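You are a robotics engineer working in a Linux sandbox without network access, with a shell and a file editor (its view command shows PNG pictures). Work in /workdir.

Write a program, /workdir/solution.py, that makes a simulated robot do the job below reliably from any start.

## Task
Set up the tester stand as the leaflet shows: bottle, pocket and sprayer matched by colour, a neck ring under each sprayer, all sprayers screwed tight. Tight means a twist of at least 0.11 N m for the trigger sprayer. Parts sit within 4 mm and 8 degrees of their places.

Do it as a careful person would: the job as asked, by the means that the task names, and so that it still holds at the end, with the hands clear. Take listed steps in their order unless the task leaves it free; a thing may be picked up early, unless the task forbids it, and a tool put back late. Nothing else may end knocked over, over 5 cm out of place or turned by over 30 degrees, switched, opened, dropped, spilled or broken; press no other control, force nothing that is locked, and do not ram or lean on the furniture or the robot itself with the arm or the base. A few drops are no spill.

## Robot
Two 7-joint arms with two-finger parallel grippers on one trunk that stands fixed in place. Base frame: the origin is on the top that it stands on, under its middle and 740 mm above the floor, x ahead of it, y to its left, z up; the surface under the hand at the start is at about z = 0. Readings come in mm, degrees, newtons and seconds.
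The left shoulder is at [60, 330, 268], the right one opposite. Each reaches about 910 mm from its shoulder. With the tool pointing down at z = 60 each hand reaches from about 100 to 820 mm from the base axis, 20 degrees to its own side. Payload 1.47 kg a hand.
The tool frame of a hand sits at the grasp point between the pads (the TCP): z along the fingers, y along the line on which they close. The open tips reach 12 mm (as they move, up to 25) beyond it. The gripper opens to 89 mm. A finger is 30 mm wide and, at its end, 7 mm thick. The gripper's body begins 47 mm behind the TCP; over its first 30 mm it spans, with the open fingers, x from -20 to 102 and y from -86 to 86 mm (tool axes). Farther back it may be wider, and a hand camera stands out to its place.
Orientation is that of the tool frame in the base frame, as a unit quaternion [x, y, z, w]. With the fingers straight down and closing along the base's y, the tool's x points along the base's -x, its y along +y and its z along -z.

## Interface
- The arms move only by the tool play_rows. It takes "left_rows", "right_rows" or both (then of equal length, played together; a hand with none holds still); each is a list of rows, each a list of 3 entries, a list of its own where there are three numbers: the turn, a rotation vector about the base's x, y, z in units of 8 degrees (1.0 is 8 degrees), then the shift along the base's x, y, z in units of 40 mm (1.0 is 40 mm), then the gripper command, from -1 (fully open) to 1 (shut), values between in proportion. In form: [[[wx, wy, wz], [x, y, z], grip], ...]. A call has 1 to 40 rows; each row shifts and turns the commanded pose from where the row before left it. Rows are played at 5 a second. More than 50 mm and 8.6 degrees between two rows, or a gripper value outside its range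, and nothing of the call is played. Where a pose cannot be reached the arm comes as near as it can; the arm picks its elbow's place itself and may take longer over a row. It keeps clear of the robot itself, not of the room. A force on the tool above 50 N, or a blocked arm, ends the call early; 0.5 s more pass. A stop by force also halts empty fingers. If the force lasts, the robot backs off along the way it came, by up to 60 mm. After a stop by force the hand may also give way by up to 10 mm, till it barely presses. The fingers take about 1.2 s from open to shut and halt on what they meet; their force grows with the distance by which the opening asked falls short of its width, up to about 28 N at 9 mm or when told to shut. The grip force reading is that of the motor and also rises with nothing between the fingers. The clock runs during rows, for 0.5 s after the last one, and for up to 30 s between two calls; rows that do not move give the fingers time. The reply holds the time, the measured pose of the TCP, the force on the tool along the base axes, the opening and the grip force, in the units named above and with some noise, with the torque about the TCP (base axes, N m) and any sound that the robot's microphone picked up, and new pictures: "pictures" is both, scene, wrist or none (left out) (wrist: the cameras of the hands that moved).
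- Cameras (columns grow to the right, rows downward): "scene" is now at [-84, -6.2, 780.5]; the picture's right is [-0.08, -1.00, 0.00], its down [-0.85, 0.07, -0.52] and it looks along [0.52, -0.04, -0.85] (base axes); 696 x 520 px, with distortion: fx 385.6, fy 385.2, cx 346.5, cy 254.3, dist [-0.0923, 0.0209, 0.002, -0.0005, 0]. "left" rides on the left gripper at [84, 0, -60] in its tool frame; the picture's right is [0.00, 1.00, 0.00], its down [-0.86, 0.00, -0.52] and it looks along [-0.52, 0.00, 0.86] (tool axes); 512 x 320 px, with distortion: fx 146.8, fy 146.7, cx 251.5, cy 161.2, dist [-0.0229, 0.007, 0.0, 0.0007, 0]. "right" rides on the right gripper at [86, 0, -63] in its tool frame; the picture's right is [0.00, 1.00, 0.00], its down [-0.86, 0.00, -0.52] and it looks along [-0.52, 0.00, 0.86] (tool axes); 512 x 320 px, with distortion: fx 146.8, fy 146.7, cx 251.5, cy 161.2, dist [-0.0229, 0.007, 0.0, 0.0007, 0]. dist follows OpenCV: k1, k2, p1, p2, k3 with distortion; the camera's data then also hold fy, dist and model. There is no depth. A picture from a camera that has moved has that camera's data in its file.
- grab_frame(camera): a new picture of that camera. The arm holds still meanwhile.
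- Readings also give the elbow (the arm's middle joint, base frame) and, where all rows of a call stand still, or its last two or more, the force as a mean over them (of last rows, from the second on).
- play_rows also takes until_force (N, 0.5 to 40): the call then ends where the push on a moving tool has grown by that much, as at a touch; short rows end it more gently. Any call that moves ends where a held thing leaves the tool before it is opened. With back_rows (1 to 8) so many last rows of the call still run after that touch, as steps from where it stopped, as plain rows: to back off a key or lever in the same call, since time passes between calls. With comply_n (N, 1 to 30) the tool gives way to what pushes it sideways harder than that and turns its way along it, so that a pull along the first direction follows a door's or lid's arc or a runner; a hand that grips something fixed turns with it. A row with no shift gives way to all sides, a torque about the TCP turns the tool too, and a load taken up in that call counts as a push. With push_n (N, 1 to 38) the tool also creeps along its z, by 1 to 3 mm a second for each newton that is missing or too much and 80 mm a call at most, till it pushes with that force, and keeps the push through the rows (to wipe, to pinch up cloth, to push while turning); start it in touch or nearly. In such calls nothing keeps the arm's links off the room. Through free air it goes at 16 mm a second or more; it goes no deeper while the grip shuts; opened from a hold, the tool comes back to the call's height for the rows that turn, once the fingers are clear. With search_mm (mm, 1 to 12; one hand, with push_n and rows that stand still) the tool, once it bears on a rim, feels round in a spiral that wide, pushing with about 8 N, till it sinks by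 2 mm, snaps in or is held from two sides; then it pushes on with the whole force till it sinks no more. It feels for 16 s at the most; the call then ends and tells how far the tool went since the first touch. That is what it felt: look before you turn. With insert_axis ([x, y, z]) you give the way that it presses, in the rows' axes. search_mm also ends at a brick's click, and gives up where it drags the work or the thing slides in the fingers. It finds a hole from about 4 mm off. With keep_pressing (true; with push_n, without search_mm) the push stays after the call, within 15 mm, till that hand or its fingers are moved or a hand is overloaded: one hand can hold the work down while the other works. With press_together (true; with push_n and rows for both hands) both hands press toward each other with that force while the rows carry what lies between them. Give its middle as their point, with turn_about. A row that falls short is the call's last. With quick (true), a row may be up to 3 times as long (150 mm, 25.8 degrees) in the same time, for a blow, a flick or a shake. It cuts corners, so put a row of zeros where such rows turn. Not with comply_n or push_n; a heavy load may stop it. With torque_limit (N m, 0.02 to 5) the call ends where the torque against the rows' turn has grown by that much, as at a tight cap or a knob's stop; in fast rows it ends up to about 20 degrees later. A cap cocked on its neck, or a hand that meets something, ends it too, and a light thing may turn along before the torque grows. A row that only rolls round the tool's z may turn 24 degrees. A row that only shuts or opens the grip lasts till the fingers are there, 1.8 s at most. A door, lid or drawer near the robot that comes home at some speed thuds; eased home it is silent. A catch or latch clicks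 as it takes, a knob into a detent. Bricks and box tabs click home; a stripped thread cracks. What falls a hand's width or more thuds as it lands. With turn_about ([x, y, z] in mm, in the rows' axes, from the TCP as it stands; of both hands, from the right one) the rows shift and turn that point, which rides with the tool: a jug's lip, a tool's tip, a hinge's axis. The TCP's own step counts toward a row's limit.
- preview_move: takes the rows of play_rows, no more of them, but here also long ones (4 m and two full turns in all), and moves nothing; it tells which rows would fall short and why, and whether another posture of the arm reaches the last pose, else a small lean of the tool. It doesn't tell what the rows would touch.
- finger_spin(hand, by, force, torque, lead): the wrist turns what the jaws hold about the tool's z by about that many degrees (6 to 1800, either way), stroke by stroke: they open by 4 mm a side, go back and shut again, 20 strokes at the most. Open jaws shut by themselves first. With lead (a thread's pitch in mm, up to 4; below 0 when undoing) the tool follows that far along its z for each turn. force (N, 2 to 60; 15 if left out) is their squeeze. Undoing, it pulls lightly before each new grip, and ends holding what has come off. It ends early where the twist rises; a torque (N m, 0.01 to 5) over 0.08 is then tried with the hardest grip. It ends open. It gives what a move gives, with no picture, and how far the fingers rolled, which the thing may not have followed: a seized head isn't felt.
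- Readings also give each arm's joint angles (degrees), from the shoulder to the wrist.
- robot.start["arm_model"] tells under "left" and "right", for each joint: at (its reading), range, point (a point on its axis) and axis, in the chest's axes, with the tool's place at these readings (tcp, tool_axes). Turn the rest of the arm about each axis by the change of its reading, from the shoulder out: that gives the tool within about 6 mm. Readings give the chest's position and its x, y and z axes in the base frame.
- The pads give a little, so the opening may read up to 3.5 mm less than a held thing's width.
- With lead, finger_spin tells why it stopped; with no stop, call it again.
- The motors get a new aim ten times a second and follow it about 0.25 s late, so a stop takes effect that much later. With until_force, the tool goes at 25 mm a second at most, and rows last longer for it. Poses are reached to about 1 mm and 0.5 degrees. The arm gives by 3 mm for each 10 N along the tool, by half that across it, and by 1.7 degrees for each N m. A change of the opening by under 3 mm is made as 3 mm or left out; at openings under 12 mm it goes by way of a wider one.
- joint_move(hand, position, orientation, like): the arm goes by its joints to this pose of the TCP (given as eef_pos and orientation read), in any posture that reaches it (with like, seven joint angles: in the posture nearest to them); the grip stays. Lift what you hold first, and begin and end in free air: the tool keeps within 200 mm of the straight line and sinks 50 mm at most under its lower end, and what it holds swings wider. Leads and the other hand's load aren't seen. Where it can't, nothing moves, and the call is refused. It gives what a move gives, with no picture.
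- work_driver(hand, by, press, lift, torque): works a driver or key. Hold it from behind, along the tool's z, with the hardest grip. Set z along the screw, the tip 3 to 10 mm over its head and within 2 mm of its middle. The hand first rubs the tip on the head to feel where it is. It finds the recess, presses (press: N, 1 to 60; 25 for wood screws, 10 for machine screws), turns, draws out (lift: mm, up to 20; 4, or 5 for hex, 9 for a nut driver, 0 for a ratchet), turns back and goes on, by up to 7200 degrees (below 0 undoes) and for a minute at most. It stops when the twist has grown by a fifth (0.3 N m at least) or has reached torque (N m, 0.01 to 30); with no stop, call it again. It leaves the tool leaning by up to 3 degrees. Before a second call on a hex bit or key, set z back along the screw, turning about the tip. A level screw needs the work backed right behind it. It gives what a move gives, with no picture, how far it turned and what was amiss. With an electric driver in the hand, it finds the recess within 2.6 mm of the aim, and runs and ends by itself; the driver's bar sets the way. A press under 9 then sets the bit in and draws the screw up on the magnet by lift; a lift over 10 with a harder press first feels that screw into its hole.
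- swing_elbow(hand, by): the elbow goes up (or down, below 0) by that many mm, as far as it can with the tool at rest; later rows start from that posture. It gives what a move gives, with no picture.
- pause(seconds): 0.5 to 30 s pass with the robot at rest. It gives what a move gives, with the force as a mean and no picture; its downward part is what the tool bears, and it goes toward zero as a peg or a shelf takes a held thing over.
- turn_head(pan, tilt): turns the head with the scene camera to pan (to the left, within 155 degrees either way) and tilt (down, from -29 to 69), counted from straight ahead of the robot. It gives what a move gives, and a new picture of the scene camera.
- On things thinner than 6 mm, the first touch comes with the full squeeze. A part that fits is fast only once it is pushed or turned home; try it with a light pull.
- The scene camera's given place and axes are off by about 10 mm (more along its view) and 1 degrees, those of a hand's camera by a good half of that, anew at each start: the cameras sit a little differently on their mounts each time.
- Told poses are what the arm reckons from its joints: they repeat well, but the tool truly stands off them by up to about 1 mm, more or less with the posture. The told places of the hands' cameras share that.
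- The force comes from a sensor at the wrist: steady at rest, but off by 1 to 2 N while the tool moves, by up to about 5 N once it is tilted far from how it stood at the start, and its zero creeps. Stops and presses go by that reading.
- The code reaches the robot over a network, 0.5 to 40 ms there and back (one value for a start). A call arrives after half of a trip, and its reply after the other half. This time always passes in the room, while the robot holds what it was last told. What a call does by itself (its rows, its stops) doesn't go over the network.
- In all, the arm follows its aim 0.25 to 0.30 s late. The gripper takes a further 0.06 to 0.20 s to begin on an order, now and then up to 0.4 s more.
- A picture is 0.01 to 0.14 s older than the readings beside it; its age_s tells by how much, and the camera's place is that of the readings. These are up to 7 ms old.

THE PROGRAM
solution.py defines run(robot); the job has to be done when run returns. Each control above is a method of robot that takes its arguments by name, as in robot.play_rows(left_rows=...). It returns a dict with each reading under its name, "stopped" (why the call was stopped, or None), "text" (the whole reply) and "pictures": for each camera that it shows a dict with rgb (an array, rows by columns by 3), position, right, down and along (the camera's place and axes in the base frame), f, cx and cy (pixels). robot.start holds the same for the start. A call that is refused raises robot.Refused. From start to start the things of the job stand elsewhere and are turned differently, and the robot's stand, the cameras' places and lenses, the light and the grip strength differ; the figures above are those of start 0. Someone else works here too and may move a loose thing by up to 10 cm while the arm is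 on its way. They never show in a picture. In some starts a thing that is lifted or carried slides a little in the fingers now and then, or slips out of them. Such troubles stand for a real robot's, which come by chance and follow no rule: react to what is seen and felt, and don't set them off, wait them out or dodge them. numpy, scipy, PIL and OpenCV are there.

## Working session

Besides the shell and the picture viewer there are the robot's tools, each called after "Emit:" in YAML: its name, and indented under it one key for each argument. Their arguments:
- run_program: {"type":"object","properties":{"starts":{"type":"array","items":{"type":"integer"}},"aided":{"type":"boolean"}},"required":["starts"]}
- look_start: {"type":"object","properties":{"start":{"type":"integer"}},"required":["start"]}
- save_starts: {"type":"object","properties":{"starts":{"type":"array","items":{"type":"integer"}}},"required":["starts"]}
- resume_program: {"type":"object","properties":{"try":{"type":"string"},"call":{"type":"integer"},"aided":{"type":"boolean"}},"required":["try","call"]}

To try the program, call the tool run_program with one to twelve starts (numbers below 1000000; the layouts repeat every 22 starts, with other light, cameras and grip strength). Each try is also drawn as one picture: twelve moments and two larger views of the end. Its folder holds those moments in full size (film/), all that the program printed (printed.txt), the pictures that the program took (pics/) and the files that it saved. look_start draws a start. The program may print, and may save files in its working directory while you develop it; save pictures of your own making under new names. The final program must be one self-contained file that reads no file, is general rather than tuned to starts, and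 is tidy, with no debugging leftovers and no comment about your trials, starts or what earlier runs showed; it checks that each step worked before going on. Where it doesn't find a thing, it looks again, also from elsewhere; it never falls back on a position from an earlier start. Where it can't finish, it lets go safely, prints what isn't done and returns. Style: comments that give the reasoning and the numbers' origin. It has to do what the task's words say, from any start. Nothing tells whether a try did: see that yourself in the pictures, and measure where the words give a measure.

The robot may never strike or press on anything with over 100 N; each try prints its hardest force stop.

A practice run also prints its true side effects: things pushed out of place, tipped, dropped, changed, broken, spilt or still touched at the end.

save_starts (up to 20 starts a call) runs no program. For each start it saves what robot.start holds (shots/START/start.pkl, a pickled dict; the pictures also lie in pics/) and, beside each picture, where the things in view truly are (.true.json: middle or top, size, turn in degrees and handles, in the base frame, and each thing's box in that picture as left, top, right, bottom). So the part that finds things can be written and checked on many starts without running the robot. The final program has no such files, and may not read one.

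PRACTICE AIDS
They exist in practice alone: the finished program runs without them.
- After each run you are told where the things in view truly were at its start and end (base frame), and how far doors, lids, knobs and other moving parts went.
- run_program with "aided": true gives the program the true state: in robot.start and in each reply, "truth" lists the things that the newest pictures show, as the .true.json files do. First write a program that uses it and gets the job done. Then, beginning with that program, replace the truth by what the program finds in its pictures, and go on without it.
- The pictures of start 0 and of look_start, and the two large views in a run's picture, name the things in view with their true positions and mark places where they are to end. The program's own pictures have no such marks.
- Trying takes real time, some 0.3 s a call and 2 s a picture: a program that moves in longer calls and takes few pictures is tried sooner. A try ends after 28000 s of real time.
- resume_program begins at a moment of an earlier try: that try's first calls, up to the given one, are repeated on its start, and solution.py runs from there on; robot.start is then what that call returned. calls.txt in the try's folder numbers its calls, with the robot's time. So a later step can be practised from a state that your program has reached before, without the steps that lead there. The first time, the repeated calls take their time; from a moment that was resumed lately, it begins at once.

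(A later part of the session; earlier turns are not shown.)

```bash
cd /workdir/dev; ls -la; wc -l s*.py; cat build.py s0_debug.py s1_geom.py
```

```text
total 212
drwxr-xr-x 2 agent agent  4096 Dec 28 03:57 .
drwxr-xr-x 8 agent agent  4096 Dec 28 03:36 ..
-rw-r--r-- 1 agent agent   937 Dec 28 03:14 P20.pkl
-rw-r--r-- 1 agent agent  1015 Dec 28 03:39 P20b.pkl
-rw-r--r-- 1 agent agent  1345 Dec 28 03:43 P20c.pkl
-rw-r--r-- 1 agent agent  1692 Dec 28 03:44 P20d.pkl
-rw-r--r-- 1 agent agent  1909 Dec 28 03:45 P20e.pkl
-rw-r--r-- 1 agent agent  3963 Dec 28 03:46 P20f.pkl
-rw-r--r-- 1 agent agent   624 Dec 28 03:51 build.py
-rw-r--r-- 1 agent agent  5371 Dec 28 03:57 cal012.pkl
-rw-r--r-- 1 agent agent  2079 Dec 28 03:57 dv.py
-rw-r--r-- 1 agent agent   914 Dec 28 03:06 e1.py
-rw-r--r-- 1 agent agent  1926 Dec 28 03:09 e2.py
-rw-r--r-- 1 agent agent  2253 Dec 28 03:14 e3.py
-rw-r--r-- 1 agent agent  2724 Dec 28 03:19 e4.py
-rw-r--r-- 1 agent agent   858 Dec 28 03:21 e5.py
-rw-r--r-- 1 agent agent   428 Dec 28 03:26 e6.py
-rw-r--r-- 1 agent agent   841 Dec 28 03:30 e7.py
-rw-r--r-- 1 agent agent   885 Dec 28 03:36 k1.py
-rw-r--r-- 1 agent agent  1658 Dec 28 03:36 kin0.py
-rw-r--r-- 1 agent agent  3419 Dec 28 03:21 lib0.py
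-rw-r--r-- 1 agent agent  1422 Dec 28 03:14 m1.py
-rw-r--r-- 1 agent agent  1590 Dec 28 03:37 m2.py
-rw-r--r-- 1 agent agent  1449 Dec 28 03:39 m3.py
-rw-r--r-- 1 agent agent  2455 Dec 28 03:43 m4.py
-rw-r--r-- 1 agent agent  2491 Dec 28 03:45 m5.py
-rw-r--r-- 1 agent agent  1054 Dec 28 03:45 m6.py
-rw-r--r-- 1 agent agent   872 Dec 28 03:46 m7.py
-rw-r--r-- 1 agent agent  6900 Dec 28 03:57 old_s3_view.py
-rw-r--r-- 1 agent agent   723 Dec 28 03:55 s0_debug.py
-rw-r--r-- 1 agent agent  9067 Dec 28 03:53 s1_geom.py
-rw-r--r-- 1 agent agent  2978 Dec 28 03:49 s2_shapes.py
-rw-r--r-- 1 agent agent 11127 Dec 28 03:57 s3_view.py
-rw-r--r-- 1 agent agent  6766 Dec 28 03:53 s4_arm.py
-rw-r--r-- 1 agent agent  8832 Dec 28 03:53 s5_motion.py
-rw-r--r-- 1 agent agent  4273 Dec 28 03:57 sf.py
-rw-r--r-- 1 agent agent   968 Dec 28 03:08 show.py
-rw-r--r-- 1 agent agent  1351 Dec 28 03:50 t1.py
-rw-r--r-- 1 agent agent   958 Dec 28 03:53 t2.py
-rw-r--r-- 1 agent agent   887 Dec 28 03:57 t3.py
-rw-r--r-- 1 agent agent  8044 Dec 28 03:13 vis0.py
-rw-r--r-- 1 agent agent  1499 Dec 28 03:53 x1.py
   11 s0_debug.py
  230 s1_geom.py
   64 s2_shapes.py
  205 s3_view.py
  120 s4_arm.py
  173 s5_motion.py
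   75 sf.py
   18 show.py
  896 total
# usage: build.py [final] files...   -> ../solution.py
import sys,re,os
os.chdir(os.path.dirname(os.path.abspath(__file__)))
a=sys.argv[1:]; final=a and a[0]=='final'; a=a[final:] if a else a
mods=sorted(f for f in os.listdir('.') if re.match(r's\d_.*\.py',f))
if a: mods=[m for m in mods if not m.startswith(('s8','s9'))]+a
out=[]
for m in mods:
    L=[l for l in open(m).read().split('\n') if not (l.endswith('#DEV') and (final or re.match(r'from s\d',l)))]
    t='\n'.join(L).strip('\n')
    if t: out.append(t)
open('../solution.py','w').write('\n\n\n'.join(out)+'\n')
print(len('\n\n\n'.join(out).split('\n')),'lines')
import pickle as _pickle, time as _time  #DEV
class DEBUG:  #DEV
    n = 0; tag = ''; save = True; t0 = _time.time()  #DEV
    @classmethod  #DEV
    def snap(c, cam, pic, last):  #DEV
        if c.save: _pickle.dump(dict(pic=pic, last={k: v for k, v in last.items() if k not in ('pictures', 'text')}), open(f'snap{c.n:03d}_{cam}_{c.tag}.pkl', 'wb'))  #DEV
        c.n += 1  #DEV
    @classmethod  #DEV
    def log(c, *a):  #DEV
        import numpy  #DEV
        print(f'[{c.n:3d} {_time.time() - c.t0:4.0f}s]', *(numpy.array2string(x, precision=2 if abs(x).max() < 3 else 1, suppress_small=True) if isinstance(x, numpy.ndarray) else f'{x:.2f}' if isinstance(x, float) else x for x in a), file=open('log.txt', 'a'))  #DEV
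from s0_debug import *  #DEV
import collections
import functools
import itertools
import math

import cv2
import numpy as np
from scipy.spatial import cKDTree
from scipy.spatial.distance import cdist
from scipy.spatial.transform import Rotation

X, Y, Z = np.eye(3)
HANDS = ('left', 'right')
COLOURS = ('white', 'red', 'green', 'blue')     # the leaflet's order: front row first


class Trouble(Exception):
    """A step did not work; the message says what was seen or felt."""


# ---------------------------------------------------------------- geometry (mm, degrees)

def unit(v):
    v = np.asarray(v, float)
    return v / np.maximum(np.linalg.norm(v, axis=-1, keepdims=True), 1e-12)


def shift(x=0.0, y=0.0, z=0.0):
    pose = np.eye(4)
    pose[:3, 3] = x, y, z
    return pose


def turn(axis, angle=1.0):
    pose = np.eye(4)
    pose[:3, :3] = Rotation.from_rotvec(np.multiply(axis, angle), degrees=True).as_matrix()
    return pose


def inverse(pose):
    return np.linalg.inv(pose)


def moved(pose, points):
    return np.asarray(points, float) @ pose[:3, :3].T + pose[:3, 3]


def rotvec(pose):
    return Rotation.from_matrix(pose[..., :3, :3]).as_rotvec(degrees=True)


def twist(step):
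    """The small motion (three shifts, three turns) as a pose."""
    return shift(*step[:3]) @ turn(step[3:])


def at(point, pose):
    """The orientation of pose, put at point."""
    pose = pose.copy()
    pose[:3, 3] = point
    return pose


def wrap(angle, period=360.0):
    return (angle + period / 2) % period - period / 2


def heading(pose):
    return math.degrees(math.atan2(pose[1, 0], pose[0, 0]))


def lean(pose):
    return math.degrees(math.acos(np.clip(pose[2, 2], -1, 1)))


def apart(a, b):
    return float(np.linalg.norm(a[:3, 3] - b[:3, 3]))


DOWN = turn(Y, 180)     # the tool pointing down, its camera on the robot's side


# ---------------------------------------------------------------- surfaces

# How the materials look, as (red, green, blue) over the table's own colour in that picture.
LOOKS = {'table': (1.0, 1.0, 1.0), 'white': (1.0, 1.0, 1.08), 'red': (0.72, 0.18, 0.16),
         'green': (0.14, 0.55, 0.36), 'blue': (0.15, 0.38, 0.75), 'yellow': (0.98, 0.8, 0.16),
         'slate': (0.42, 0.44, 0.5), 'steel': (0.88, 0.9, 0.94), 'post': (0.65, 0.66, 0.66),
         'dark': (0.15, 0.15, 0.15), 'print': (0.9, 0.9, 0.9), 'robot': (0.5, 0.5, 0.5)}
MATERIAL = {name: index for index, name in enumerate(LOOKS)}


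def oblong(a, b, z, x=0.0, y=0.0):
    return np.array([[x + i * a / 2, y + j * b / 2, z] for i, j in ((1, -1), (1, 1), (-1, 1), (-1, -1))])


def rounded(a, b, radius, z, count=6):
    corners = []
    for quarter, (i, j) in enumerate(((1, 1), (-1, 1), (-1, -1), (1, -1))):
        t = (quarter + (np.arange(count) + 0.5) / count) * math.pi / 2
        corners.append(np.c_[i * (a / 2 - radius) + radius * np.cos(t),
                             j * (b / 2 - radius) + radius * np.sin(t), np.full(count, z)])
    return np.vstack(corners)


def circle(diameter, z, count=6):
    return rounded(diameter, diameter, diameter / 2, z, count)


def solid(*rings):
    """The rings of a loft with both ends closed."""
    rings = np.array(rings, float)
    ends = np.broadcast_to(rings.mean(1, keepdims=True), rings.shape)
    return np.concatenate([ends[:1], rings, ends[-1:]])


def hollow(*rings):
    """The rings of a loft that closes on itself, as a pipe's wall does."""
    return np.array(rings + rings[:2], float)


def block(a, b, z0, z1, x=0.0, y=0.0):
    return solid(oblong(a, b, z0, x, y), oblong(a, b, z1, x, y))


def rod(diameter, z0, z1, count=6):
    return solid(circle(diameter, z0, count), circle(diameter, z1, count))


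def ball(radius):
    return solid(*(circle(2 * radius * math.cos(t), radius * math.sin(t), 3) for t in np.linspace(-1.3, 1.3, 6)))


def slab(outline, widths):
    """An anticlockwise outline in x and z, made as thick along y as widths says at each corner."""
    (x, z), half = np.transpose(outline), np.broadcast_to(widths, len(outline)) / 2
    return solid(np.c_[x, half, z], np.c_[x, -half, z])


class Shape:
    """Lofted surfaces: parts are (material, rings), or (one material a band, rings)."""

    def __init__(self, *parts):
        quads, edges, materials, first, faces = [], [], [], 0, 0
        for material, rings in parts:
            bands, around = len(rings) - 1, rings.shape[1]
            here = first + np.arange(rings.size // 3).reshape(-1, around)
            ahead = np.roll(here, -1, 1)
            face = faces + np.arange(bands * around).reshape(bands, around)
            quads.append(np.stack([here[:-1], ahead[:-1], ahead[1:], here[1:]], -1).reshape(-1, 4))
            edges.append(np.stack([here[1:-1], ahead[1:-1], face[:-1], face[1:]], -1).reshape(-1, 4))
            edges.append(np.stack([here[:-1], here[1:], np.roll(face, 1, 1), face], -1).reshape(-1, 4))
            names = [material] * bands if isinstance(material, str) else material
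            materials.append(np.repeat([MATERIAL[name] for name in names], around))
            first, faces = first + here.size, faces + face.size
        self.corners = np.vstack([rings.reshape(-1, 3) for _, rings in parts])
        self.edges, self.material = np.vstack(edges), np.concatenate(materials)
        self.quads = self.corners[np.vstack(quads)]
        self.centres = self.quads.mean(1)
        self.normals = unit(np.cross(self.quads[:, 2] - self.quads[:, 0], self.quads[:, 3] - self.quads[:, 1]))
        a, b = self.edges[:, 2], self.edges[:, 3]
        self.creased = ((self.normals[a] * self.normals[b]).sum(1) < 0.8) | (self.material[a] != self.material[b])
        self.middle = (self.corners.min(0) + self.corners.max(0)) / 2
        self.radius = np.linalg.norm(self.corners - self.middle, axis=1).max()
        self.clouds = {}

    def cloud(self, pitch):
        """Points on the surface about pitch apart, with their normals and materials."""
        if pitch not in self.clouds:
            points, face = [], []
            for index, (a, b, c, d) in enumerate(self.quads):
                s, t = (np.linspace(0, 1, 2 + int(max(np.linalg.norm(one), np.linalg.norm(two)) / pitch))
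                        for one, two in ((b - a, c - d), (d - a, c - b)))
                s, t = (grid.reshape(-1, 1) for grid in np.meshgrid(s, t))
                points.append((a + (b - a) * s) * (1 - t) + (d + (c - d) * s) * t)
                face += [index] * len(s)
            points, face = np.vstack(points), np.array(face)
            keep = np.unique(np.round(points / pitch), axis=0, return_index=True)[1]
            self.clouds[pitch] = points[keep], self.normals[face[keep]], self.material[face[keep]]
        return self.clouds[pitch]

    def hit(self, eye, rays):
        """How far each unit ray from eye goes to the surface, and the material that it meets."""
        depth, material = np.full(len(rays), np.inf), np.zeros(len(rays), int)
        to_middle = self.middle - eye
        beyond = to_middle @ to_middle - self.radius ** 2
        near = np.flatnonzero(rays @ to_middle > (math.sqrt(beyond) if beyond > 0 else -np.inf))
        height = ((self.centres - eye) * self.normals).sum(1)
        front = np.flatnonzero(height < 0)
        if len(near) and len(front):
            quads = self.quads[front] - eye
            sides = np.cross(np.roll(quads, -1, 1), quads)
            inside = np.all([rays[near] @ sides[:, k].T >= 0 for k in range(4)], 0)
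            ray, face = np.nonzero(inside)
            ray, face = near[ray], front[face]
            way = height[face] / np.minimum((rays[ray] * self.normals[face]).sum(1), -1e-9)
            order = np.argsort(-way)        # the nearest hit of a ray is written last
            depth[ray[order]], material[ray[order]] = way[order], self.material[face[order]]
        return depth, material


class Thing:
    def __init__(self, kind, shape, pose=None, colour=None):
        self.kind, self.shape, self.pose, self.colour = kind, shape, pose, colour
        self.name = f'{colour} {kind}' if colour in COLOURS and kind != 'sign' else kind

    def put(self, pose):
        """The same thing at another pose."""
        return Thing(self.kind, self.shape, pose, self.colour)

    def points(self, pitch=None):
        """Points all over its surface; large smooth things, which are given a wide berth, get fewer."""
        pitch = pitch or (12.0 if self.kind in ('arm', 'mast', 'leaflet') else 4.0)
        return moved(self.pose, self.shape.cloud(pitch)[0])

    def middle(self):
        return moved(self.pose, self.shape.middle)


def cast(eye, rays, things):
    """Depth and material along unit rays from eye; what meets nothing counts as table."""
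    depth, material = np.full(len(rays), np.inf), np.zeros(len(rays), int)
    for thing in things:
        turned = thing.pose[:3, :3]
        way, met = thing.shape.hit((eye - thing.pose[:3, 3]) @ turned, rays @ turned)
        nearer = way < depth
        depth[nearer], material[nearer] = way[nearer], met[nearer]
    return depth, material
```

```bash
cd /workdir/dev; cat s2_shapes.py s3_view.py
```

```text
from s1_geom import *  #DEV

# ---------------------------------------------------------------- the things
# Sizes are measured from close pictures. Each thing's frame is the one it has on the finished
# stand, whose x runs from the front row to the back row.

SEATS = {'white': (-58, -58, 8), 'red': (-58, 58, 8), 'green': (58, -58, 38), 'blue': (58, 58, 38)}
POCKET_DEPTH, SOCKET_FLOOR, SOCKET_DEPTH = 33.7, 8.0, 36.6
SHOULDER, MOUTH = 126.0, 159.5      # heights on a bottle
TUBE, HEAD_TOP = 108.0, 54.0        # below and above the rim of a sprayer's collar
POST_LENGTH, SIGN_DEPTH = 250.0, 22.0
RACK_TOP, RACK_HOLES = 122.5, (-90, -30, 30, 90)


def pocket(a, b, depth, seat):
    """Walls 3.6 mm thick round an opening of a by b, bevelled inward at the top."""
    return hollow(oblong(a, b, 0), oblong(a + 7.2, b + 7.2, 0), oblong(a + 7.6, b + 7.6, depth),
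                  oblong(a, b, depth - 3)) + seat


def stand_shape():
    return Shape(('slate', block(195, 230, 0, 8)), ('slate', block(70, 208, 8, 38, 58.7)),
                 ('steel', pocket(17.4, 17.4, SOCKET_DEPTH, (0, 0, SOCKET_FLOOR))),
                 *((colour, pocket(45.6, 65.9, POCKET_DEPTH, seat)) for colour, seat in SEATS.items()))


def rack_shape():
    parts = [('steel', block(40, 250, 110.5, RACK_TOP))]
    for y in (-118, 118):
        parts += [('steel', block(40, 13, 4, 110.5, 0, y)), ('steel', block(70, 22, 0, 4, 0, y))]
    parts += [('dark', rod(9.7, RACK_TOP - 1, RACK_TOP + 0.1, 3) + (0, y, 0)) for y in RACK_HOLES]
    return Shape(*parts)


def leaflet_shape():
    """A board that leans back by 29 degrees, with the dark view from above at its lower right."""
    panel = moved(turn(Y, 29), block(2, 84, 20, 100, 0, -153))
    return Shape(('white', slab([(0, 0), (190, 0), (150, 265), (147, 265)], 424)), ('slate', panel))


def bottle_shape(colour):
    body = solid(rounded(39, 60.5, 10, 0), rounded(42, 63.4, 11, 3), rounded(42, 63.4, 11, 95), circle(42, SHOULDER))
    neck = solid(circle(24, SHOULDER), circle(24, MOUTH), circle(18, MOUTH))
    return Shape((colour, body), ([colour] * 3 + ['dark'], neck), ('print', block(43, 39, 52, 91)))


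def ring_shape():
    return Shape(('yellow', hollow(circle(33, 0), circle(40.7, 0), circle(34.5, 18), circle(26.3, 18))))


def sprayer_shape(colour):
    head = [(-33.5, 36.6), (-14.6, 29.5), (19.2, 27.7), (29.7, 31.7), (27.6, 43.5), (14.1, HEAD_TOP), (-34, HEAD_TOP)]
    trigger = [(-28.7, 31), (-32, 8.8), (-40.1, -8.6), (-38, -9.8), (-27.9, 8.4), (-21, 31)]
    return Shape((colour, slab(head, 25.2)), (colour, rod(31.5, 0.5, 16.5)), ('white', rod(18, 16.5, 28, 3)),
                 ('white', rod(4.2, -TUBE, 0.5, 2)), ('white', slab(trigger, 10.5)),
                 ('white', block(12.4, 15.5, 38.2, 52.8, -40.2)))


def post_shape():
    return Shape(('post', block(16, 16, -POST_LENGTH / 2, POST_LENGTH / 2)))


def sign_shape():
    return Shape(('red', block(4.6, 130, 25, 89)), ('red', block(24.7, 24.7, 0, 25)))
from s1_geom import *  #DEV

# ---------------------------------------------------------------- pictures

def features(colours):
    """Chromaticity, which shading leaves alone, and a little brightness for the grey things."""
    total = colours.sum(-1, keepdims=True)
    return np.concatenate([(colours - total / 3) / (total + 0.25), 0.06 * total], -1)


EXPECTED = features(np.array(list(LOOKS.values())))


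class Camera:
    """Holds what a camera's told pose is off by, as a pose in the camera's own frame."""

    def __init__(self):
        self.error = np.eye(4)


class View:
    """One picture, with the parts of the robot that were about when it was taken."""

    def __init__(self, picture, camera, robot_parts):
        axes = np.array([picture['right'], picture['down'], picture['along']], float).T
        self.told = shift(*picture['position'])
        self.told[:3, :3] = Rotation.from_matrix(axes).as_matrix()
        self.camera, self.robot_parts = camera, robot_parts
        self.lens = np.array([[picture['f'], 0, picture['cx']], [0, picture['fy'], picture['cy']], [0, 0, 1.0]])
        self.distortion = np.array(picture['dist'], float)
        self.size = np.array(picture['rgb'].shape[1::-1])
        self.masks = {}
        rgb = picture['rgb'].astype(np.float32)
        self.image = rgb / self.table_colour(rgb)

    @property
    def pose(self):
        return self.told @ self.camera.error

    @property
    def eye(self):
        return self.pose[:3, 3]

    def project(self, points):
        pose = self.pose
        local = (np.asarray(points, float) - pose[:3, 3]) @ pose[:3, :3]
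        # Points behind the lens are pushed far out of the picture.
        x, y = (np.where(local[..., 2] > 1, np.clip(local[..., k] / np.maximum(local[..., 2], 1), -3, 3), 3)
                for k in (0, 1))
        k1, k2, p1, p2, k3 = self.distortion
        r = x * x + y * y
        gain = 1 + r * (k1 + r * (k2 + r * k3))
        bent = np.stack([x * gain + 2 * p1 * x * y + p2 * (r + 2 * x * x),
                         y * gain + p1 * (r + 2 * y * y) + 2 * p2 * x * y], -1)
        return bent * self.lens.diagonal()[:2] + self.lens[:2, 2]

    def rays(self, pixels):
        flat = cv2.undistortPoints(np.asarray(pixels, float).reshape(-1, 1, 2), self.lens, self.distortion)
        return unit(np.c_[flat[:, 0], np.ones(len(flat))] @ self.pose[:3, :3].T)

    def covered(self, things):
        """Where these things are in the picture, with a rim of 2 px; worked out at every third pixel."""
        columns, rows = (np.arange(1, size + 1, 3) for size in self.size)
        rays = self.rays(np.stack(np.meshgrid(columns, rows), -1))
        hit = np.isfinite(cast(self.eye, rays, things)[0]).reshape(len(rows), -1).astype(np.uint8)
        hit = cv2.dilate(np.kron(hit, np.ones((3, 3), np.uint8)), np.ones((5, 5), np.uint8))
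        return hit[:self.size[1], :self.size[0]] > 0

    def unblocked(self, pixels, border=4):
        """Which pixels lie in the picture and off the robot."""
        key = self.camera.error.round(1).tobytes()
        if key not in self.masks:
            self.masks[key] = self.covered(self.robot_parts)
        u, v = np.moveaxis(np.clip(np.round(pixels), 0, self.size - 1).astype(int), -1, 0)
        return np.all((pixels >= border) & (pixels <= self.size - 1 - border), -1) & ~self.masks[key][v, u]

    def table_colour(self, rgb):
        """The table fills most of the work area and is brighter than most of what lies on it."""
        grid = np.stack(np.meshgrid(np.arange(0, 620, 10.0), np.arange(-600, 700, 10.0), [0.0]), -1).reshape(-1, 3)
        pixels = self.project(grid)
        u, v = pixels[self.unblocked(pixels)].astype(int).T
        colours = rgb[v, u] if len(u) > 200 else rgb.reshape(-1, 3)
        low, high = np.percentile(colours.sum(1), (45, 85))
        return np.median(colours[(colours.sum(1) >= low) & (colours.sum(1) <= high)], 0)

    def outline(self, thing, others):
        """Visible points on the thing's edges where two materials meet, about 2 px apart.

        Gives the points, their pixels, the edges' normals there and the colour step expected along those.
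        """
        shape, eye = thing.shape, self.eye
        front = ((moved(inverse(thing.pose), eye) - shape.centres) * shape.normals).sum(1) > 0
        a, b = front[shape.edges[:, 2]], front[shape.edges[:, 3]]
        edges = shape.edges[(a != b) | (a & b & shape.creased)]
        start, end = (moved(thing.pose, shape.corners[edges[:, k]]) for k in (0, 1))
        length = np.minimum(np.linalg.norm(self.project(start) - self.project(end), axis=1), 200)
        total = np.cumsum(length)
        along = np.arange(1.0, total[-1] if len(total) else 0, 2.0)
        edge = np.searchsorted(total, along)
        points = end[edge] + (start[edge] - end[edge]) * ((total[edge] - along) / length[edge])[:, None]
        keep = self.unblocked(self.project(points))
        points, edge = points[keep], edge[keep]
        distance = np.linalg.norm(points - eye, axis=1)
        ray, direction = unit(points - eye), unit(end[edge] - start[edge])
        aside = unit(np.cross(ray, direction)) / self.lens[0, 0]
        depth, material = cast(eye, unit(np.vstack([ray, ray - aside, ray + aside])), [thing, *others])
        material = material.reshape(3, -1)
        keep = ((depth[:len(ray)] > distance - 1.5) & (material[1] != material[2])
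                & np.all(material[1:] < MATERIAL['print'], 0))
        pixels = self.project(points)
        tangent = unit(self.project(points + 0.1 * direction) - pixels)
        normal = np.c_[-tangent[:, 1], tangent[:, 0]]
        normal *= np.sign(((self.project(points + aside * distance[:, None]) - pixels) * normal).sum(1))[:, None]
        return points[keep], pixels[keep], normal[keep], (EXPECTED[material[2]] - EXPECTED[material[1]])[keep]

    def find_edges(self, pixels, normal, expected, reach):
        """Along each normal, the offset of the likeliest edge within reach, and how much it is worth (0..1)."""
        offsets = np.arange(-reach - 1.5, reach + 1.6, 0.25)
        line = pixels[:, None] + normal[:, None] * offsets[:, None]
        profile = 0
        for step in (-1, 0, 1):
            spots = (line + step * normal[:, None, ::-1] * (1, -1)).astype(np.float32)
            profile += cv2.remap(self.image, spots, None, cv2.INTER_CUBIC, borderMode=cv2.BORDER_REPLICATE) / 3
        profile = np.maximum(profile, 0)
        slope = np.linalg.norm(profile[:, 8:-4] - profile[:, 4:-8], axis=2)
        change = features(profile[:, 12:]) - features(profile[:, :-12])
        agreement = np.clip((unit(change) * unit(expected)[:, None]).sum(2), 0, 1) ** 2
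        # Pale things are lighter or darker than the table as the light falls, so any step will do.
        agreement[np.linalg.norm(expected, axis=1) < 0.04] = 0.7
        offsets = offsets[6:-6]
        peak = np.zeros(slope.shape, bool)
        peak[:, 1:-1] = (slope[:, 1:-1] >= slope[:, :-2]) & (slope[:, 1:-1] > slope[:, 2:])
        score = peak * np.sqrt(slope) * agreement * np.exp(-(offsets / reach) ** 2)
        row, best = np.arange(len(score)), np.clip(score.argmax(1), 1, len(offsets) - 2)
        before, top, after = (slope[row, best + k] for k in (-1, 0, 1))
        fine = np.clip(0.5 * (before - after) / np.minimum(before - 2 * top + after, -1e-6), -1, 1)
        # Grain alone makes slopes of up to about 0.03 of the table's brightness.
        worth = np.clip((top - 0.03) / 0.07, 0, 1) * np.minimum(agreement[row, best] / 0.6, 1)
        return offsets[best] + 0.25 * fine, worth * (score[row, best] > 0)



# How far a fit may move a thing: (mm along, degrees about) the axes of the frame that it is given in.
STANDING = (30, 30, 1e-3, 1e-3, 1e-3, 20)
FIXED = (1e-3,) * 6
CAMERA_PLAY = (10, 10, 10, 1, 1, 1)
# Neighbouring edge points share their errors, so each counts as if it were this uncertain (px).
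EDGE_NOISE = 1.5


def fit(views, things, others, play, reaches=(4, 3, 2, 1.5), axes=None, cameras=()):
    """Moves things, and the cameras named, till the outlines lie on the edges in the pictures.

    Each round looks for edges within one of reaches (px). Gives the uncertainty left in the first thing's pose.
    """
    axes = np.eye(4) if axes is None else axes
    spread = np.concatenate([play] * len(things) + [CAMERA_PLAY] * len(cameras))
    moved_by, stiffness = np.zeros(len(spread)), np.diag(spread ** -2.0)
    for reach in reaches:
        frames = [at(thing.middle(), axes) for thing in things]
        rates, offsets, worths = [np.zeros((0, len(spread)))], [[]], [[]]
        for view, (index, thing) in itertools.product(views, enumerate(things)):
            points, pixels, normal, expected = view.outline(thing, [*things[:index], *things[index + 1:], *others])
            if len(points) == 0:
                continue
            offset, worth = view.find_edges(pixels, normal, expected, reach)
            slope = np.stack([((view.project(points + 0.1 * axis) - pixels) * normal).sum(1) / 0.1
                              for axis in (X, Y, Z)], 1)
            rate = np.zeros((len(points), len(spread) // 6, 6))
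            rate[:, index] = motion_rates(slope, points, frames[index])
            if view.camera in cameras:
                rate[:, len(things) + cameras.index(view.camera)] = -motion_rates(slope, points, view.pose)
            rates.append(rate.reshape(len(points), -1))
            offsets.append(offset)
            worths.append(worth)
        rates, offsets, worths = np.vstack(rates), np.concatenate(offsets), np.concatenate(worths)
        step = np.zeros(len(spread))
        for softness in (1.0, 0.6, 0.4, 0.3, 0.3):     # edges that disagree with the rest lose their weight
            weight = worths / (1 + ((offsets - rates @ step) / (softness * reach)) ** 2) / EDGE_NOISE ** 2
            known = (rates.T * weight) @ rates + stiffness
            step = np.linalg.solve(known, (rates.T * weight) @ offsets - stiffness @ moved_by)
        moved_by += step
        step = step.reshape(-1, 6)
        for thing, frame, part in zip(things, frames, step):
            thing.pose = frame @ twist(part) @ inverse(frame) @ thing.pose
        for camera, part in zip(cameras, step[len(things):]):
            camera.error = camera.error @ twist(part)
    return np.sqrt(np.linalg.inv(known).diagonal()[:6])


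def motion_rates(slope, points, frame):
    """How fast edges move in the picture as their points shift along and turn about the frame's axes."""
    return np.c_[slope @ frame[:3, :3], np.radians(np.cross(points - frame[:3, 3], slope) @ frame[:3, :3])]


def match(views, thing, others):
    """What share of the thing's visible outline lies on edges of the right colours, and how long it is (points)."""
    good = [[]]
    for view in views:
        _, pixels, normal, expected = view.outline(thing, others)
        if len(pixels):
            offset, worth = view.find_edges(pixels, normal, expected, 2)
            good.append(worth * np.exp(-(offset / 1.2) ** 2))
    good = np.concatenate(good)
    return good.sum() / (len(good) + 10), len(good)
```

```bash
cd /workdir/dev; cat s4_arm.py s5_motion.py
```

```text
from s1_geom import *  #DEV

# ---------------------------------------------------------------- the robot's build

WIDE = 88.8             # the gripper's full opening
LENS = np.array([85.0, 0.0, -61.0])     # the hand camera's place and line of sight in the tool frame
SIGHT = unit([-0.52, 0.0, 0.86])

# Balls that enclose the right arm (the left is its mirror image): the last joint that moves each, its
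# middle with all joints at zero and counted from the arm's foot, and its radius. They are sized on the
# arm's outline in the pictures. The lower arm and the hand can swing against the column.
COLUMN = ([(0, (0, 0, z), 55) for z in (10, 55, 100, 145)] + [(0, (0, 20, 200), 60)]
          + [(0, (0, y, 268), 62) for y in (0, 60)] + [(1, (0, y, 335), 58) for y in (0, 50)])
UPPER_ARM = ([(1, (0, 0, z), 56) for z in (390, 440)] + [(2, (15, y, 495), 58) for y in (-25, 25)]
             + [(2, (52, y, 560), 62) for y in (-55, 0, 55)] + [(3, (5, y, 625), 58) for y in (-30, 30)])
LOWER_ARM = ([(3, (-25, 0, z), 52) for z in (685, 735, 785)]
             + [(4, (-25, y, z), 52) for y in (-35, 35) for z in (845, 902)]
             + [(5, (-65, 0, 902), 52), (5, (-101, 0, 902), 52), (5, (-101, 0, 950), 50), (6, (-101, 0, 995), 48)])
BALLS = COLUMN + UPPER_ARM + LOWER_ARM
MAST = Thing('mast', Shape(('robot', rod(110, 0, 130)), ('robot', block(130, 70, 130, 560, -20)),
                           ('robot', block(150, 130, 560, 860, -75))), shift())


def tip_depth(opening):
    """How far the fingertips stand beyond the TCP: they swing on links 55 mm long."""
    return math.sqrt(55 ** 2 - (opening / 2 - 8.9) ** 2) - 30


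@functools.lru_cache(None)
def hand_shape(opening):
    """The gripper at a whole number of mm of opening, with its camera and the camera's bracket."""
    tip, pad = tip_depth(opening), opening / 2
    parts = [solid(rounded(76, 84, 36, -150, 2), rounded(70, 108, 26, -95, 2), rounded(42, 90, 12, -47, 2))]
    for side in (1, -1):
        parts.append(solid(*(oblong(a, outer - inner, tip - back, 0, side * (pad + (inner + outer) / 2))
                             for a, inner, outer, back in ((34, 30 - pad, 42, 84), (34, 6, 42, 62), (34, 0, 26, 42),
                                                           (30, 0, 12, 34), (30, 0, 11, 9), (28, 0, 7, 0)))))
    parts += [block(36, 36, -82, -44, 86), slab([(30, -150), (55, -150), (100, -82), (75, -82)], 20)]
    return Shape(*(('robot', rings) for rings in parts))


@functools.lru_cache(None)
def ball_shape(radius):
    return Shape(('robot', ball(radius)))


class Arm:
    """Kinematics from the robot's own arm model."""

    def __init__(self, hand, start):
        model, chest = start['arm_model'][hand], np.array(start['chest position'])
        self.hand, self.side = hand, 1 if hand == 'left' else -1
        self.reference, self.limits = np.array(model['at']), np.array(model['range'])
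        self.points, self.axes = model['point'] + chest, unit(model['axis'])
        self.foot = self.points[0] * (1, 1, 0)
        self.tcp = shift(*(model['tcp'] + chest)) @ turn(Rotation.from_matrix(
            np.transpose(model['tool_axes'])).as_rotvec(degrees=True))
        zero = inverse(self.links(np.zeros(7)))
        self.carrier = np.array([link for link, _, _ in BALLS])
        self.middles = np.array([moved(zero[link], self.foot + (x, -self.side * y, z)) for link, (x, y, z), _ in BALLS])
        self.radii = np.array([radius for _, _, radius in BALLS], float)
        # Parked, the arm points outward with its hand 400 mm up and its last joint in mid range.
        self.parked = np.array([-80.0, -12.0, 0.0, 97.0, 0.0, 95.0, 0.0])

    def links(self, joints):
        """How each link has moved from the posture in which the model was given."""
        steps = np.tile(np.eye(4), (7, 1, 1))
        steps[:, :3, :3] = Rotation.from_rotvec(self.axes * np.radians(joints - self.reference)[:, None]).as_matrix()
        steps[:, :3, 3] = self.points - np.einsum('nij,nj->ni', steps[:, :3, :3], self.points)
        return np.array(list(itertools.accumulate(steps, np.matmul)))

    def tool(self, joints):
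        return self.links(joints)[6] @ self.tcp

    def balls(self, joints):
        links = self.links(joints)[self.carrier]
        return np.einsum('nij,nj->ni', links[:, :3, :3], self.middles) + links[:, :3, 3]

    def solve(self, joints, pose, free=np.ones(7), rounds=6):
        """Joints near these that reach pose, or None. Like the robot in its rows, it moves the joints least."""
        for _ in range(rounds):
            links = self.links(joints)
            tool = links[6] @ self.tcp
            spin = pose[:3, :3] @ tool[:3, :3].T
            # 200 mm count as much as one radian.
            error = np.r_[(pose[:3, 3] - tool[:3, 3]) / 200, (spin - spin.T)[(2, 0, 1), (1, 2, 0)] / 2]
            if error @ error < 1e-5 and np.trace(spin) > 2:
                # Keep 5 degrees from the limits, and the elbow well short of straight (23 degrees).
                usable = np.all(np.abs(joints - self.limits.mean(1)) < np.ptp(self.limits, axis=1) / 2 - 5)
                return joints if usable and joints[3] > 38 else None
            axes = np.einsum('nij,nj->ni', links[:, :3, :3], self.axes)
            points = np.einsum('nij,nj->ni', links[:, :3, :3], self.points) + links[:, :3, 3]
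            rates = np.c_[np.cross(axes, tool[:3, 3] - points) / 200, axes] * free[:, None]
            change = np.degrees(rates @ np.linalg.solve(rates.T @ rates + 1e-4 * np.eye(6), error))
            joints = wrap(joints + change * min(1, 25 / max(np.abs(change).max(), 1e-9)))
        return None

    def posture(self, pose):
        """The joints that reach pose with the elbow straight up, or None."""
        x, y, z = moved(pose, (0, 0, -247)) - self.foot      # the wrist is 247 mm behind the TCP
        if math.hypot(x, y, z - 268) > 730:
            return None
        joints = np.array([math.degrees(math.atan2(y, x)) * self.axes[0, 2], 10, 0, 100, 0, 70, 0])
        joints[6] = heading(inverse(self.tool(joints)) @ pose) * -self.side
        return self.solve(joints, pose, np.array([1, 1, 0, 1, 1, 1, 1]), 25)

    def track(self, joints, poses):
        """The postures that follow poses from joints on, or None."""
        postures = [joints]
        for pose in poses:
            postures.append(self.solve(postures[-1], pose))
            if postures[-1] is None:
                return None
        return postures

    def parts(self, joints, tool, opening):
        """The arm and its hand as things."""
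        return [Thing('hand', hand_shape(round(opening)), tool),
                *(Thing('arm', ball_shape(radius), shift(*middle))
                  for middle, radius in zip(self.balls(joints), self.radii))]
from s3_view import *  #DEV
from s4_arm import *  #DEV

# ---------------------------------------------------------------- planning and making moves

WALL = 740.0        # nothing of the robot goes farther ahead: the wall stands behind the table
OVERHEAD = 185.0    # on longer ways all stays above a standing bottle, wherever one may have been put
SWING_STEP = np.array([3, 3, 3, 3, 6, 6, 12])     # degrees of each joint that move the hand some 25 mm
Way = collections.namedtuple('Way', 'rise swings goal joints')


def leg(start, goal, stride=34.0):
    """One tool pose a row, straight from start (left out) to goal, easing in and out."""
    way, swing = (goal - start)[:3, 3], rotvec(inverse(start) @ goal)
    # A row may turn 8.6 degrees and go 50 mm.
    count = math.ceil(max(np.linalg.norm(way) / stride, np.linalg.norm(swing) / 7.5)) + 2
    speed = np.minimum(np.minimum(np.arange(count) + 1, count - np.arange(count)), 3)
    return [shift(*way * part) @ start @ turn(swing, part) for part in np.cumsum(speed) / speed.sum()]


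def raised(pose, height):
    return shift(z=height) @ pose


class Space:
    """The room that one arm has among things that stand still. A load's pose is in the tool frame."""

    def __init__(self, arm, things):
        self.arm, self.tree = arm, cKDTree(np.vstack([thing.points() for thing in things]))

    def gap(self, points, radii=0.0, enough=30.0):
        return np.min(self.tree.query(points, distance_upper_bound=enough + np.max(radii))[0] - radii)

    def fits(self, pose, opening, margin, load=None):
        """Whether the hand and its load keep margin from all things, and stay off the table."""
        points = carried_points(opening, load, 4.0 if margin < 8 else 10.0)
        points = moved(pose, points)
        return points[:, 2].min() > 1 and points[:, 0].max() < WALL and self.gap(points, enough=margin) >= margin

    def admits(self, postures, opening, margin, load=None):
        """Whether the whole arm is clear of all things and of itself in these postures."""
        arm, column, lower = self.arm, slice(len(COLUMN)), slice(-len(LOWER_ARM), None)
        for posture in postures[::-1]:
            balls, radii, pose = arm.balls(posture), arm.radii, arm.tool(posture)
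            hand = moved(pose, carried_points(opening, load, 10.0))
            near = np.vstack([np.c_[hand, np.full(len(hand), 3.0)], np.c_[balls[lower], radii[lower]]])
            to_column = cdist(near[:, :3], balls[column]) - near[:, 3:] - radii[column]
            if (to_column.min() < 0 or np.min(balls[lower, 2] - radii[lower]) < 10
                    or np.max(balls[:, 0] + radii) > WALL + 40
                    or self.gap(balls[column.stop:], radii[column.stop:]) < 10
                    or not self.fits(pose, opening, margin, load)):
                return False
        return True

    def follow(self, joints, poses, opening, margin, load=None):
        """The joints after rows through poses, or None where the arm falls short or comes too near."""
        postures = self.arm.track(joints, poses)
        return postures[-1] if postures and self.admits(postures[1:], opening, margin, load) else None

    def route(self, joints, goal, opening, load=None):
        """A way to goal: straight if it is near, else rows up, a swing of the joints and rows down. Or None."""
        start = self.arm.tool(joints)
        if apart(start, goal) < 130 and np.linalg.norm(rotvec(inverse(start) @ goal)) < 40:
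            after = self.follow(joints, leg(start, goal), opening, 3, load)
            if after is not None:
                return Way(0.0, [], goal, after)
        points = carried_points(opening, load, 10.0)
        hang = max(-(points @ pose[2, :3]).min() for pose in (start, goal))
        for height in OVERHEAD + hang + np.array([0, 50, 110, 170]):
            first, last = (raised(pose, max(height - pose[2, 3], 0)) for pose in (start, goal))
            if not (self.fits(first, opening, 15, load) and self.fits(last, opening, 15, load)):
                continue
            over = self.arm.posture(last)
            after = None if over is None else self.follow(over, leg(last, goal), opening, 3, load)
            high = None if after is None else self.follow(joints, leg(start, first), opening, 1, load)
            if high is None:
                return None
            if self.admits(np.linspace(high, over, 2 + int(np.abs((over - high) / SWING_STEP).max())), opening, 15, load):
                # In swings of 70 degrees at most, joint_move has no cause to leave the way that was checked.
                count = math.ceil(np.abs(over - high)[:6].max() / 70 + 1e-6)
                return Way(apart(start, first), np.linspace(high, over, count + 1)[1:], goal, after)
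        return None


def carried_points(opening, load, pitch):
    hand = hand_shape(round(opening)).cloud(pitch)[0]
    return hand if load is None else np.vstack([hand, load.points(pitch)])


class Robot:
    """The robot's controls, in poses and millimetres."""

    def __init__(self, controls):
        self.controls, self.reading = controls, controls.start
        self.arms = {hand: Arm(hand, controls.start) for hand in HANDS}
        self.cameras = {name: Camera() for name in ('scene', *HANDS)}
        self.asked = {hand: self.opening(hand) for hand in HANDS}

    def call(self, control, **arguments):
        try:
            reply = getattr(self.controls, control)(**arguments)
        except self.controls.Refused as refusal:
            raise Trouble(f'{control} was refused: {refusal}') from None
        if 'left_eef_pos' in reply:
            self.reading = reply
        return reply

    def pose(self, hand):
        turned = Rotation.from_quat(self.reading[f'{hand}_orientation']).as_rotvec(degrees=True)
        return shift(*self.reading[f'{hand}_eef_pos']) @ turn(turned)

    def joints(self, hand):
        return np.array(self.reading[f'{hand}_joint angles'])

    def opening(self, hand):
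        return self.reading[f'{hand}_grip_width']

    def force(self, hand):
        return np.array(self.reading[f'{hand}_ft_force'])

    def torque(self, hand):
        return np.array(self.reading[f'{hand}_torque'])

    def parts(self, *hands):
        return [MAST] + [part for hand in hands
                         for part in self.arms[hand].parts(self.joints(hand), self.pose(hand), self.opening(hand))]

    def view(self, camera):
        picture = self.call('grab_frame', camera=camera)['pictures'][camera]
        DEBUG.snap(camera, picture, self.reading)  #DEV
        return View(picture, self.cameras[camera], self.parts(*HANDS))

    def play(self, hand, poses, rest=2, **options):
        """Goes through poses, one a row, and rests. Tells why it was stopped, if it was."""
        grip = float(np.clip(1 - 2 * self.asked[hand] / WIDE, -1, 1))
        poses = [self.pose(hand), *poses]
        rows = [[(rotvec(b @ inverse(a)) / 8).tolist(), ((b - a)[:3, 3] / 40).tolist(), grip]
                for a, b in itertools.pairwise(poses + poses[-1:] * rest)]
        for first in range(0, len(rows), 40):
            stopped = self.call('play_rows', **{f'{hand}_rows': rows[first:first + 40]}, **options)['stopped']
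            if stopped:
                return stopped
        return None

    def go(self, hand, goal, exact=False):
        """Goes straight through free air. With exact, what the arm lags behind is made good."""
        stopped = self.play(hand, leg(self.pose(hand), goal))
        if not stopped and exact and 0.3 < apart(self.pose(hand), goal) < 8:
            stopped = self.play(hand, [goal])
        if stopped or apart(self.pose(hand), goal) > 8:
            raise Trouble(f'the {hand} hand did not arrive: {stopped or "it fell short"}')

    def travel(self, hand, way, exact=False):
        if way.rise > 0:
            self.go(hand, raised(self.pose(hand), way.rise))
        for posture in way.swings:
            pose = self.arms[hand].tool(posture)
            stopped = self.call('joint_move', hand=hand, position=pose[:3, 3].tolist(), like=posture.tolist(),
                                orientation=Rotation.from_matrix(pose[:3, :3]).as_quat().tolist())['stopped']
            if stopped:
                raise Trouble(f'the {hand} arm was stopped: {stopped}')
        if exact or apart(self.pose(hand), way.goal) > 3 or not len(way.swings):
            self.go(hand, way.goal, exact)

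    def open_to(self, hand, opening):
        self.asked[hand] = opening
        self.play(hand, [], rest=3)


def viewpoint(target, distance, azimuth, pitch):
    """The tool pose whose camera looks at target along azimuth, pitch degrees below the level."""
    tool = turn(Z, azimuth) @ turn(Y, pitch - math.degrees(math.asin(SIGHT[2]))) @ DOWN
    return at(target - tool[:3, :3] @ (LENS + distance * SIGHT), tool)
```

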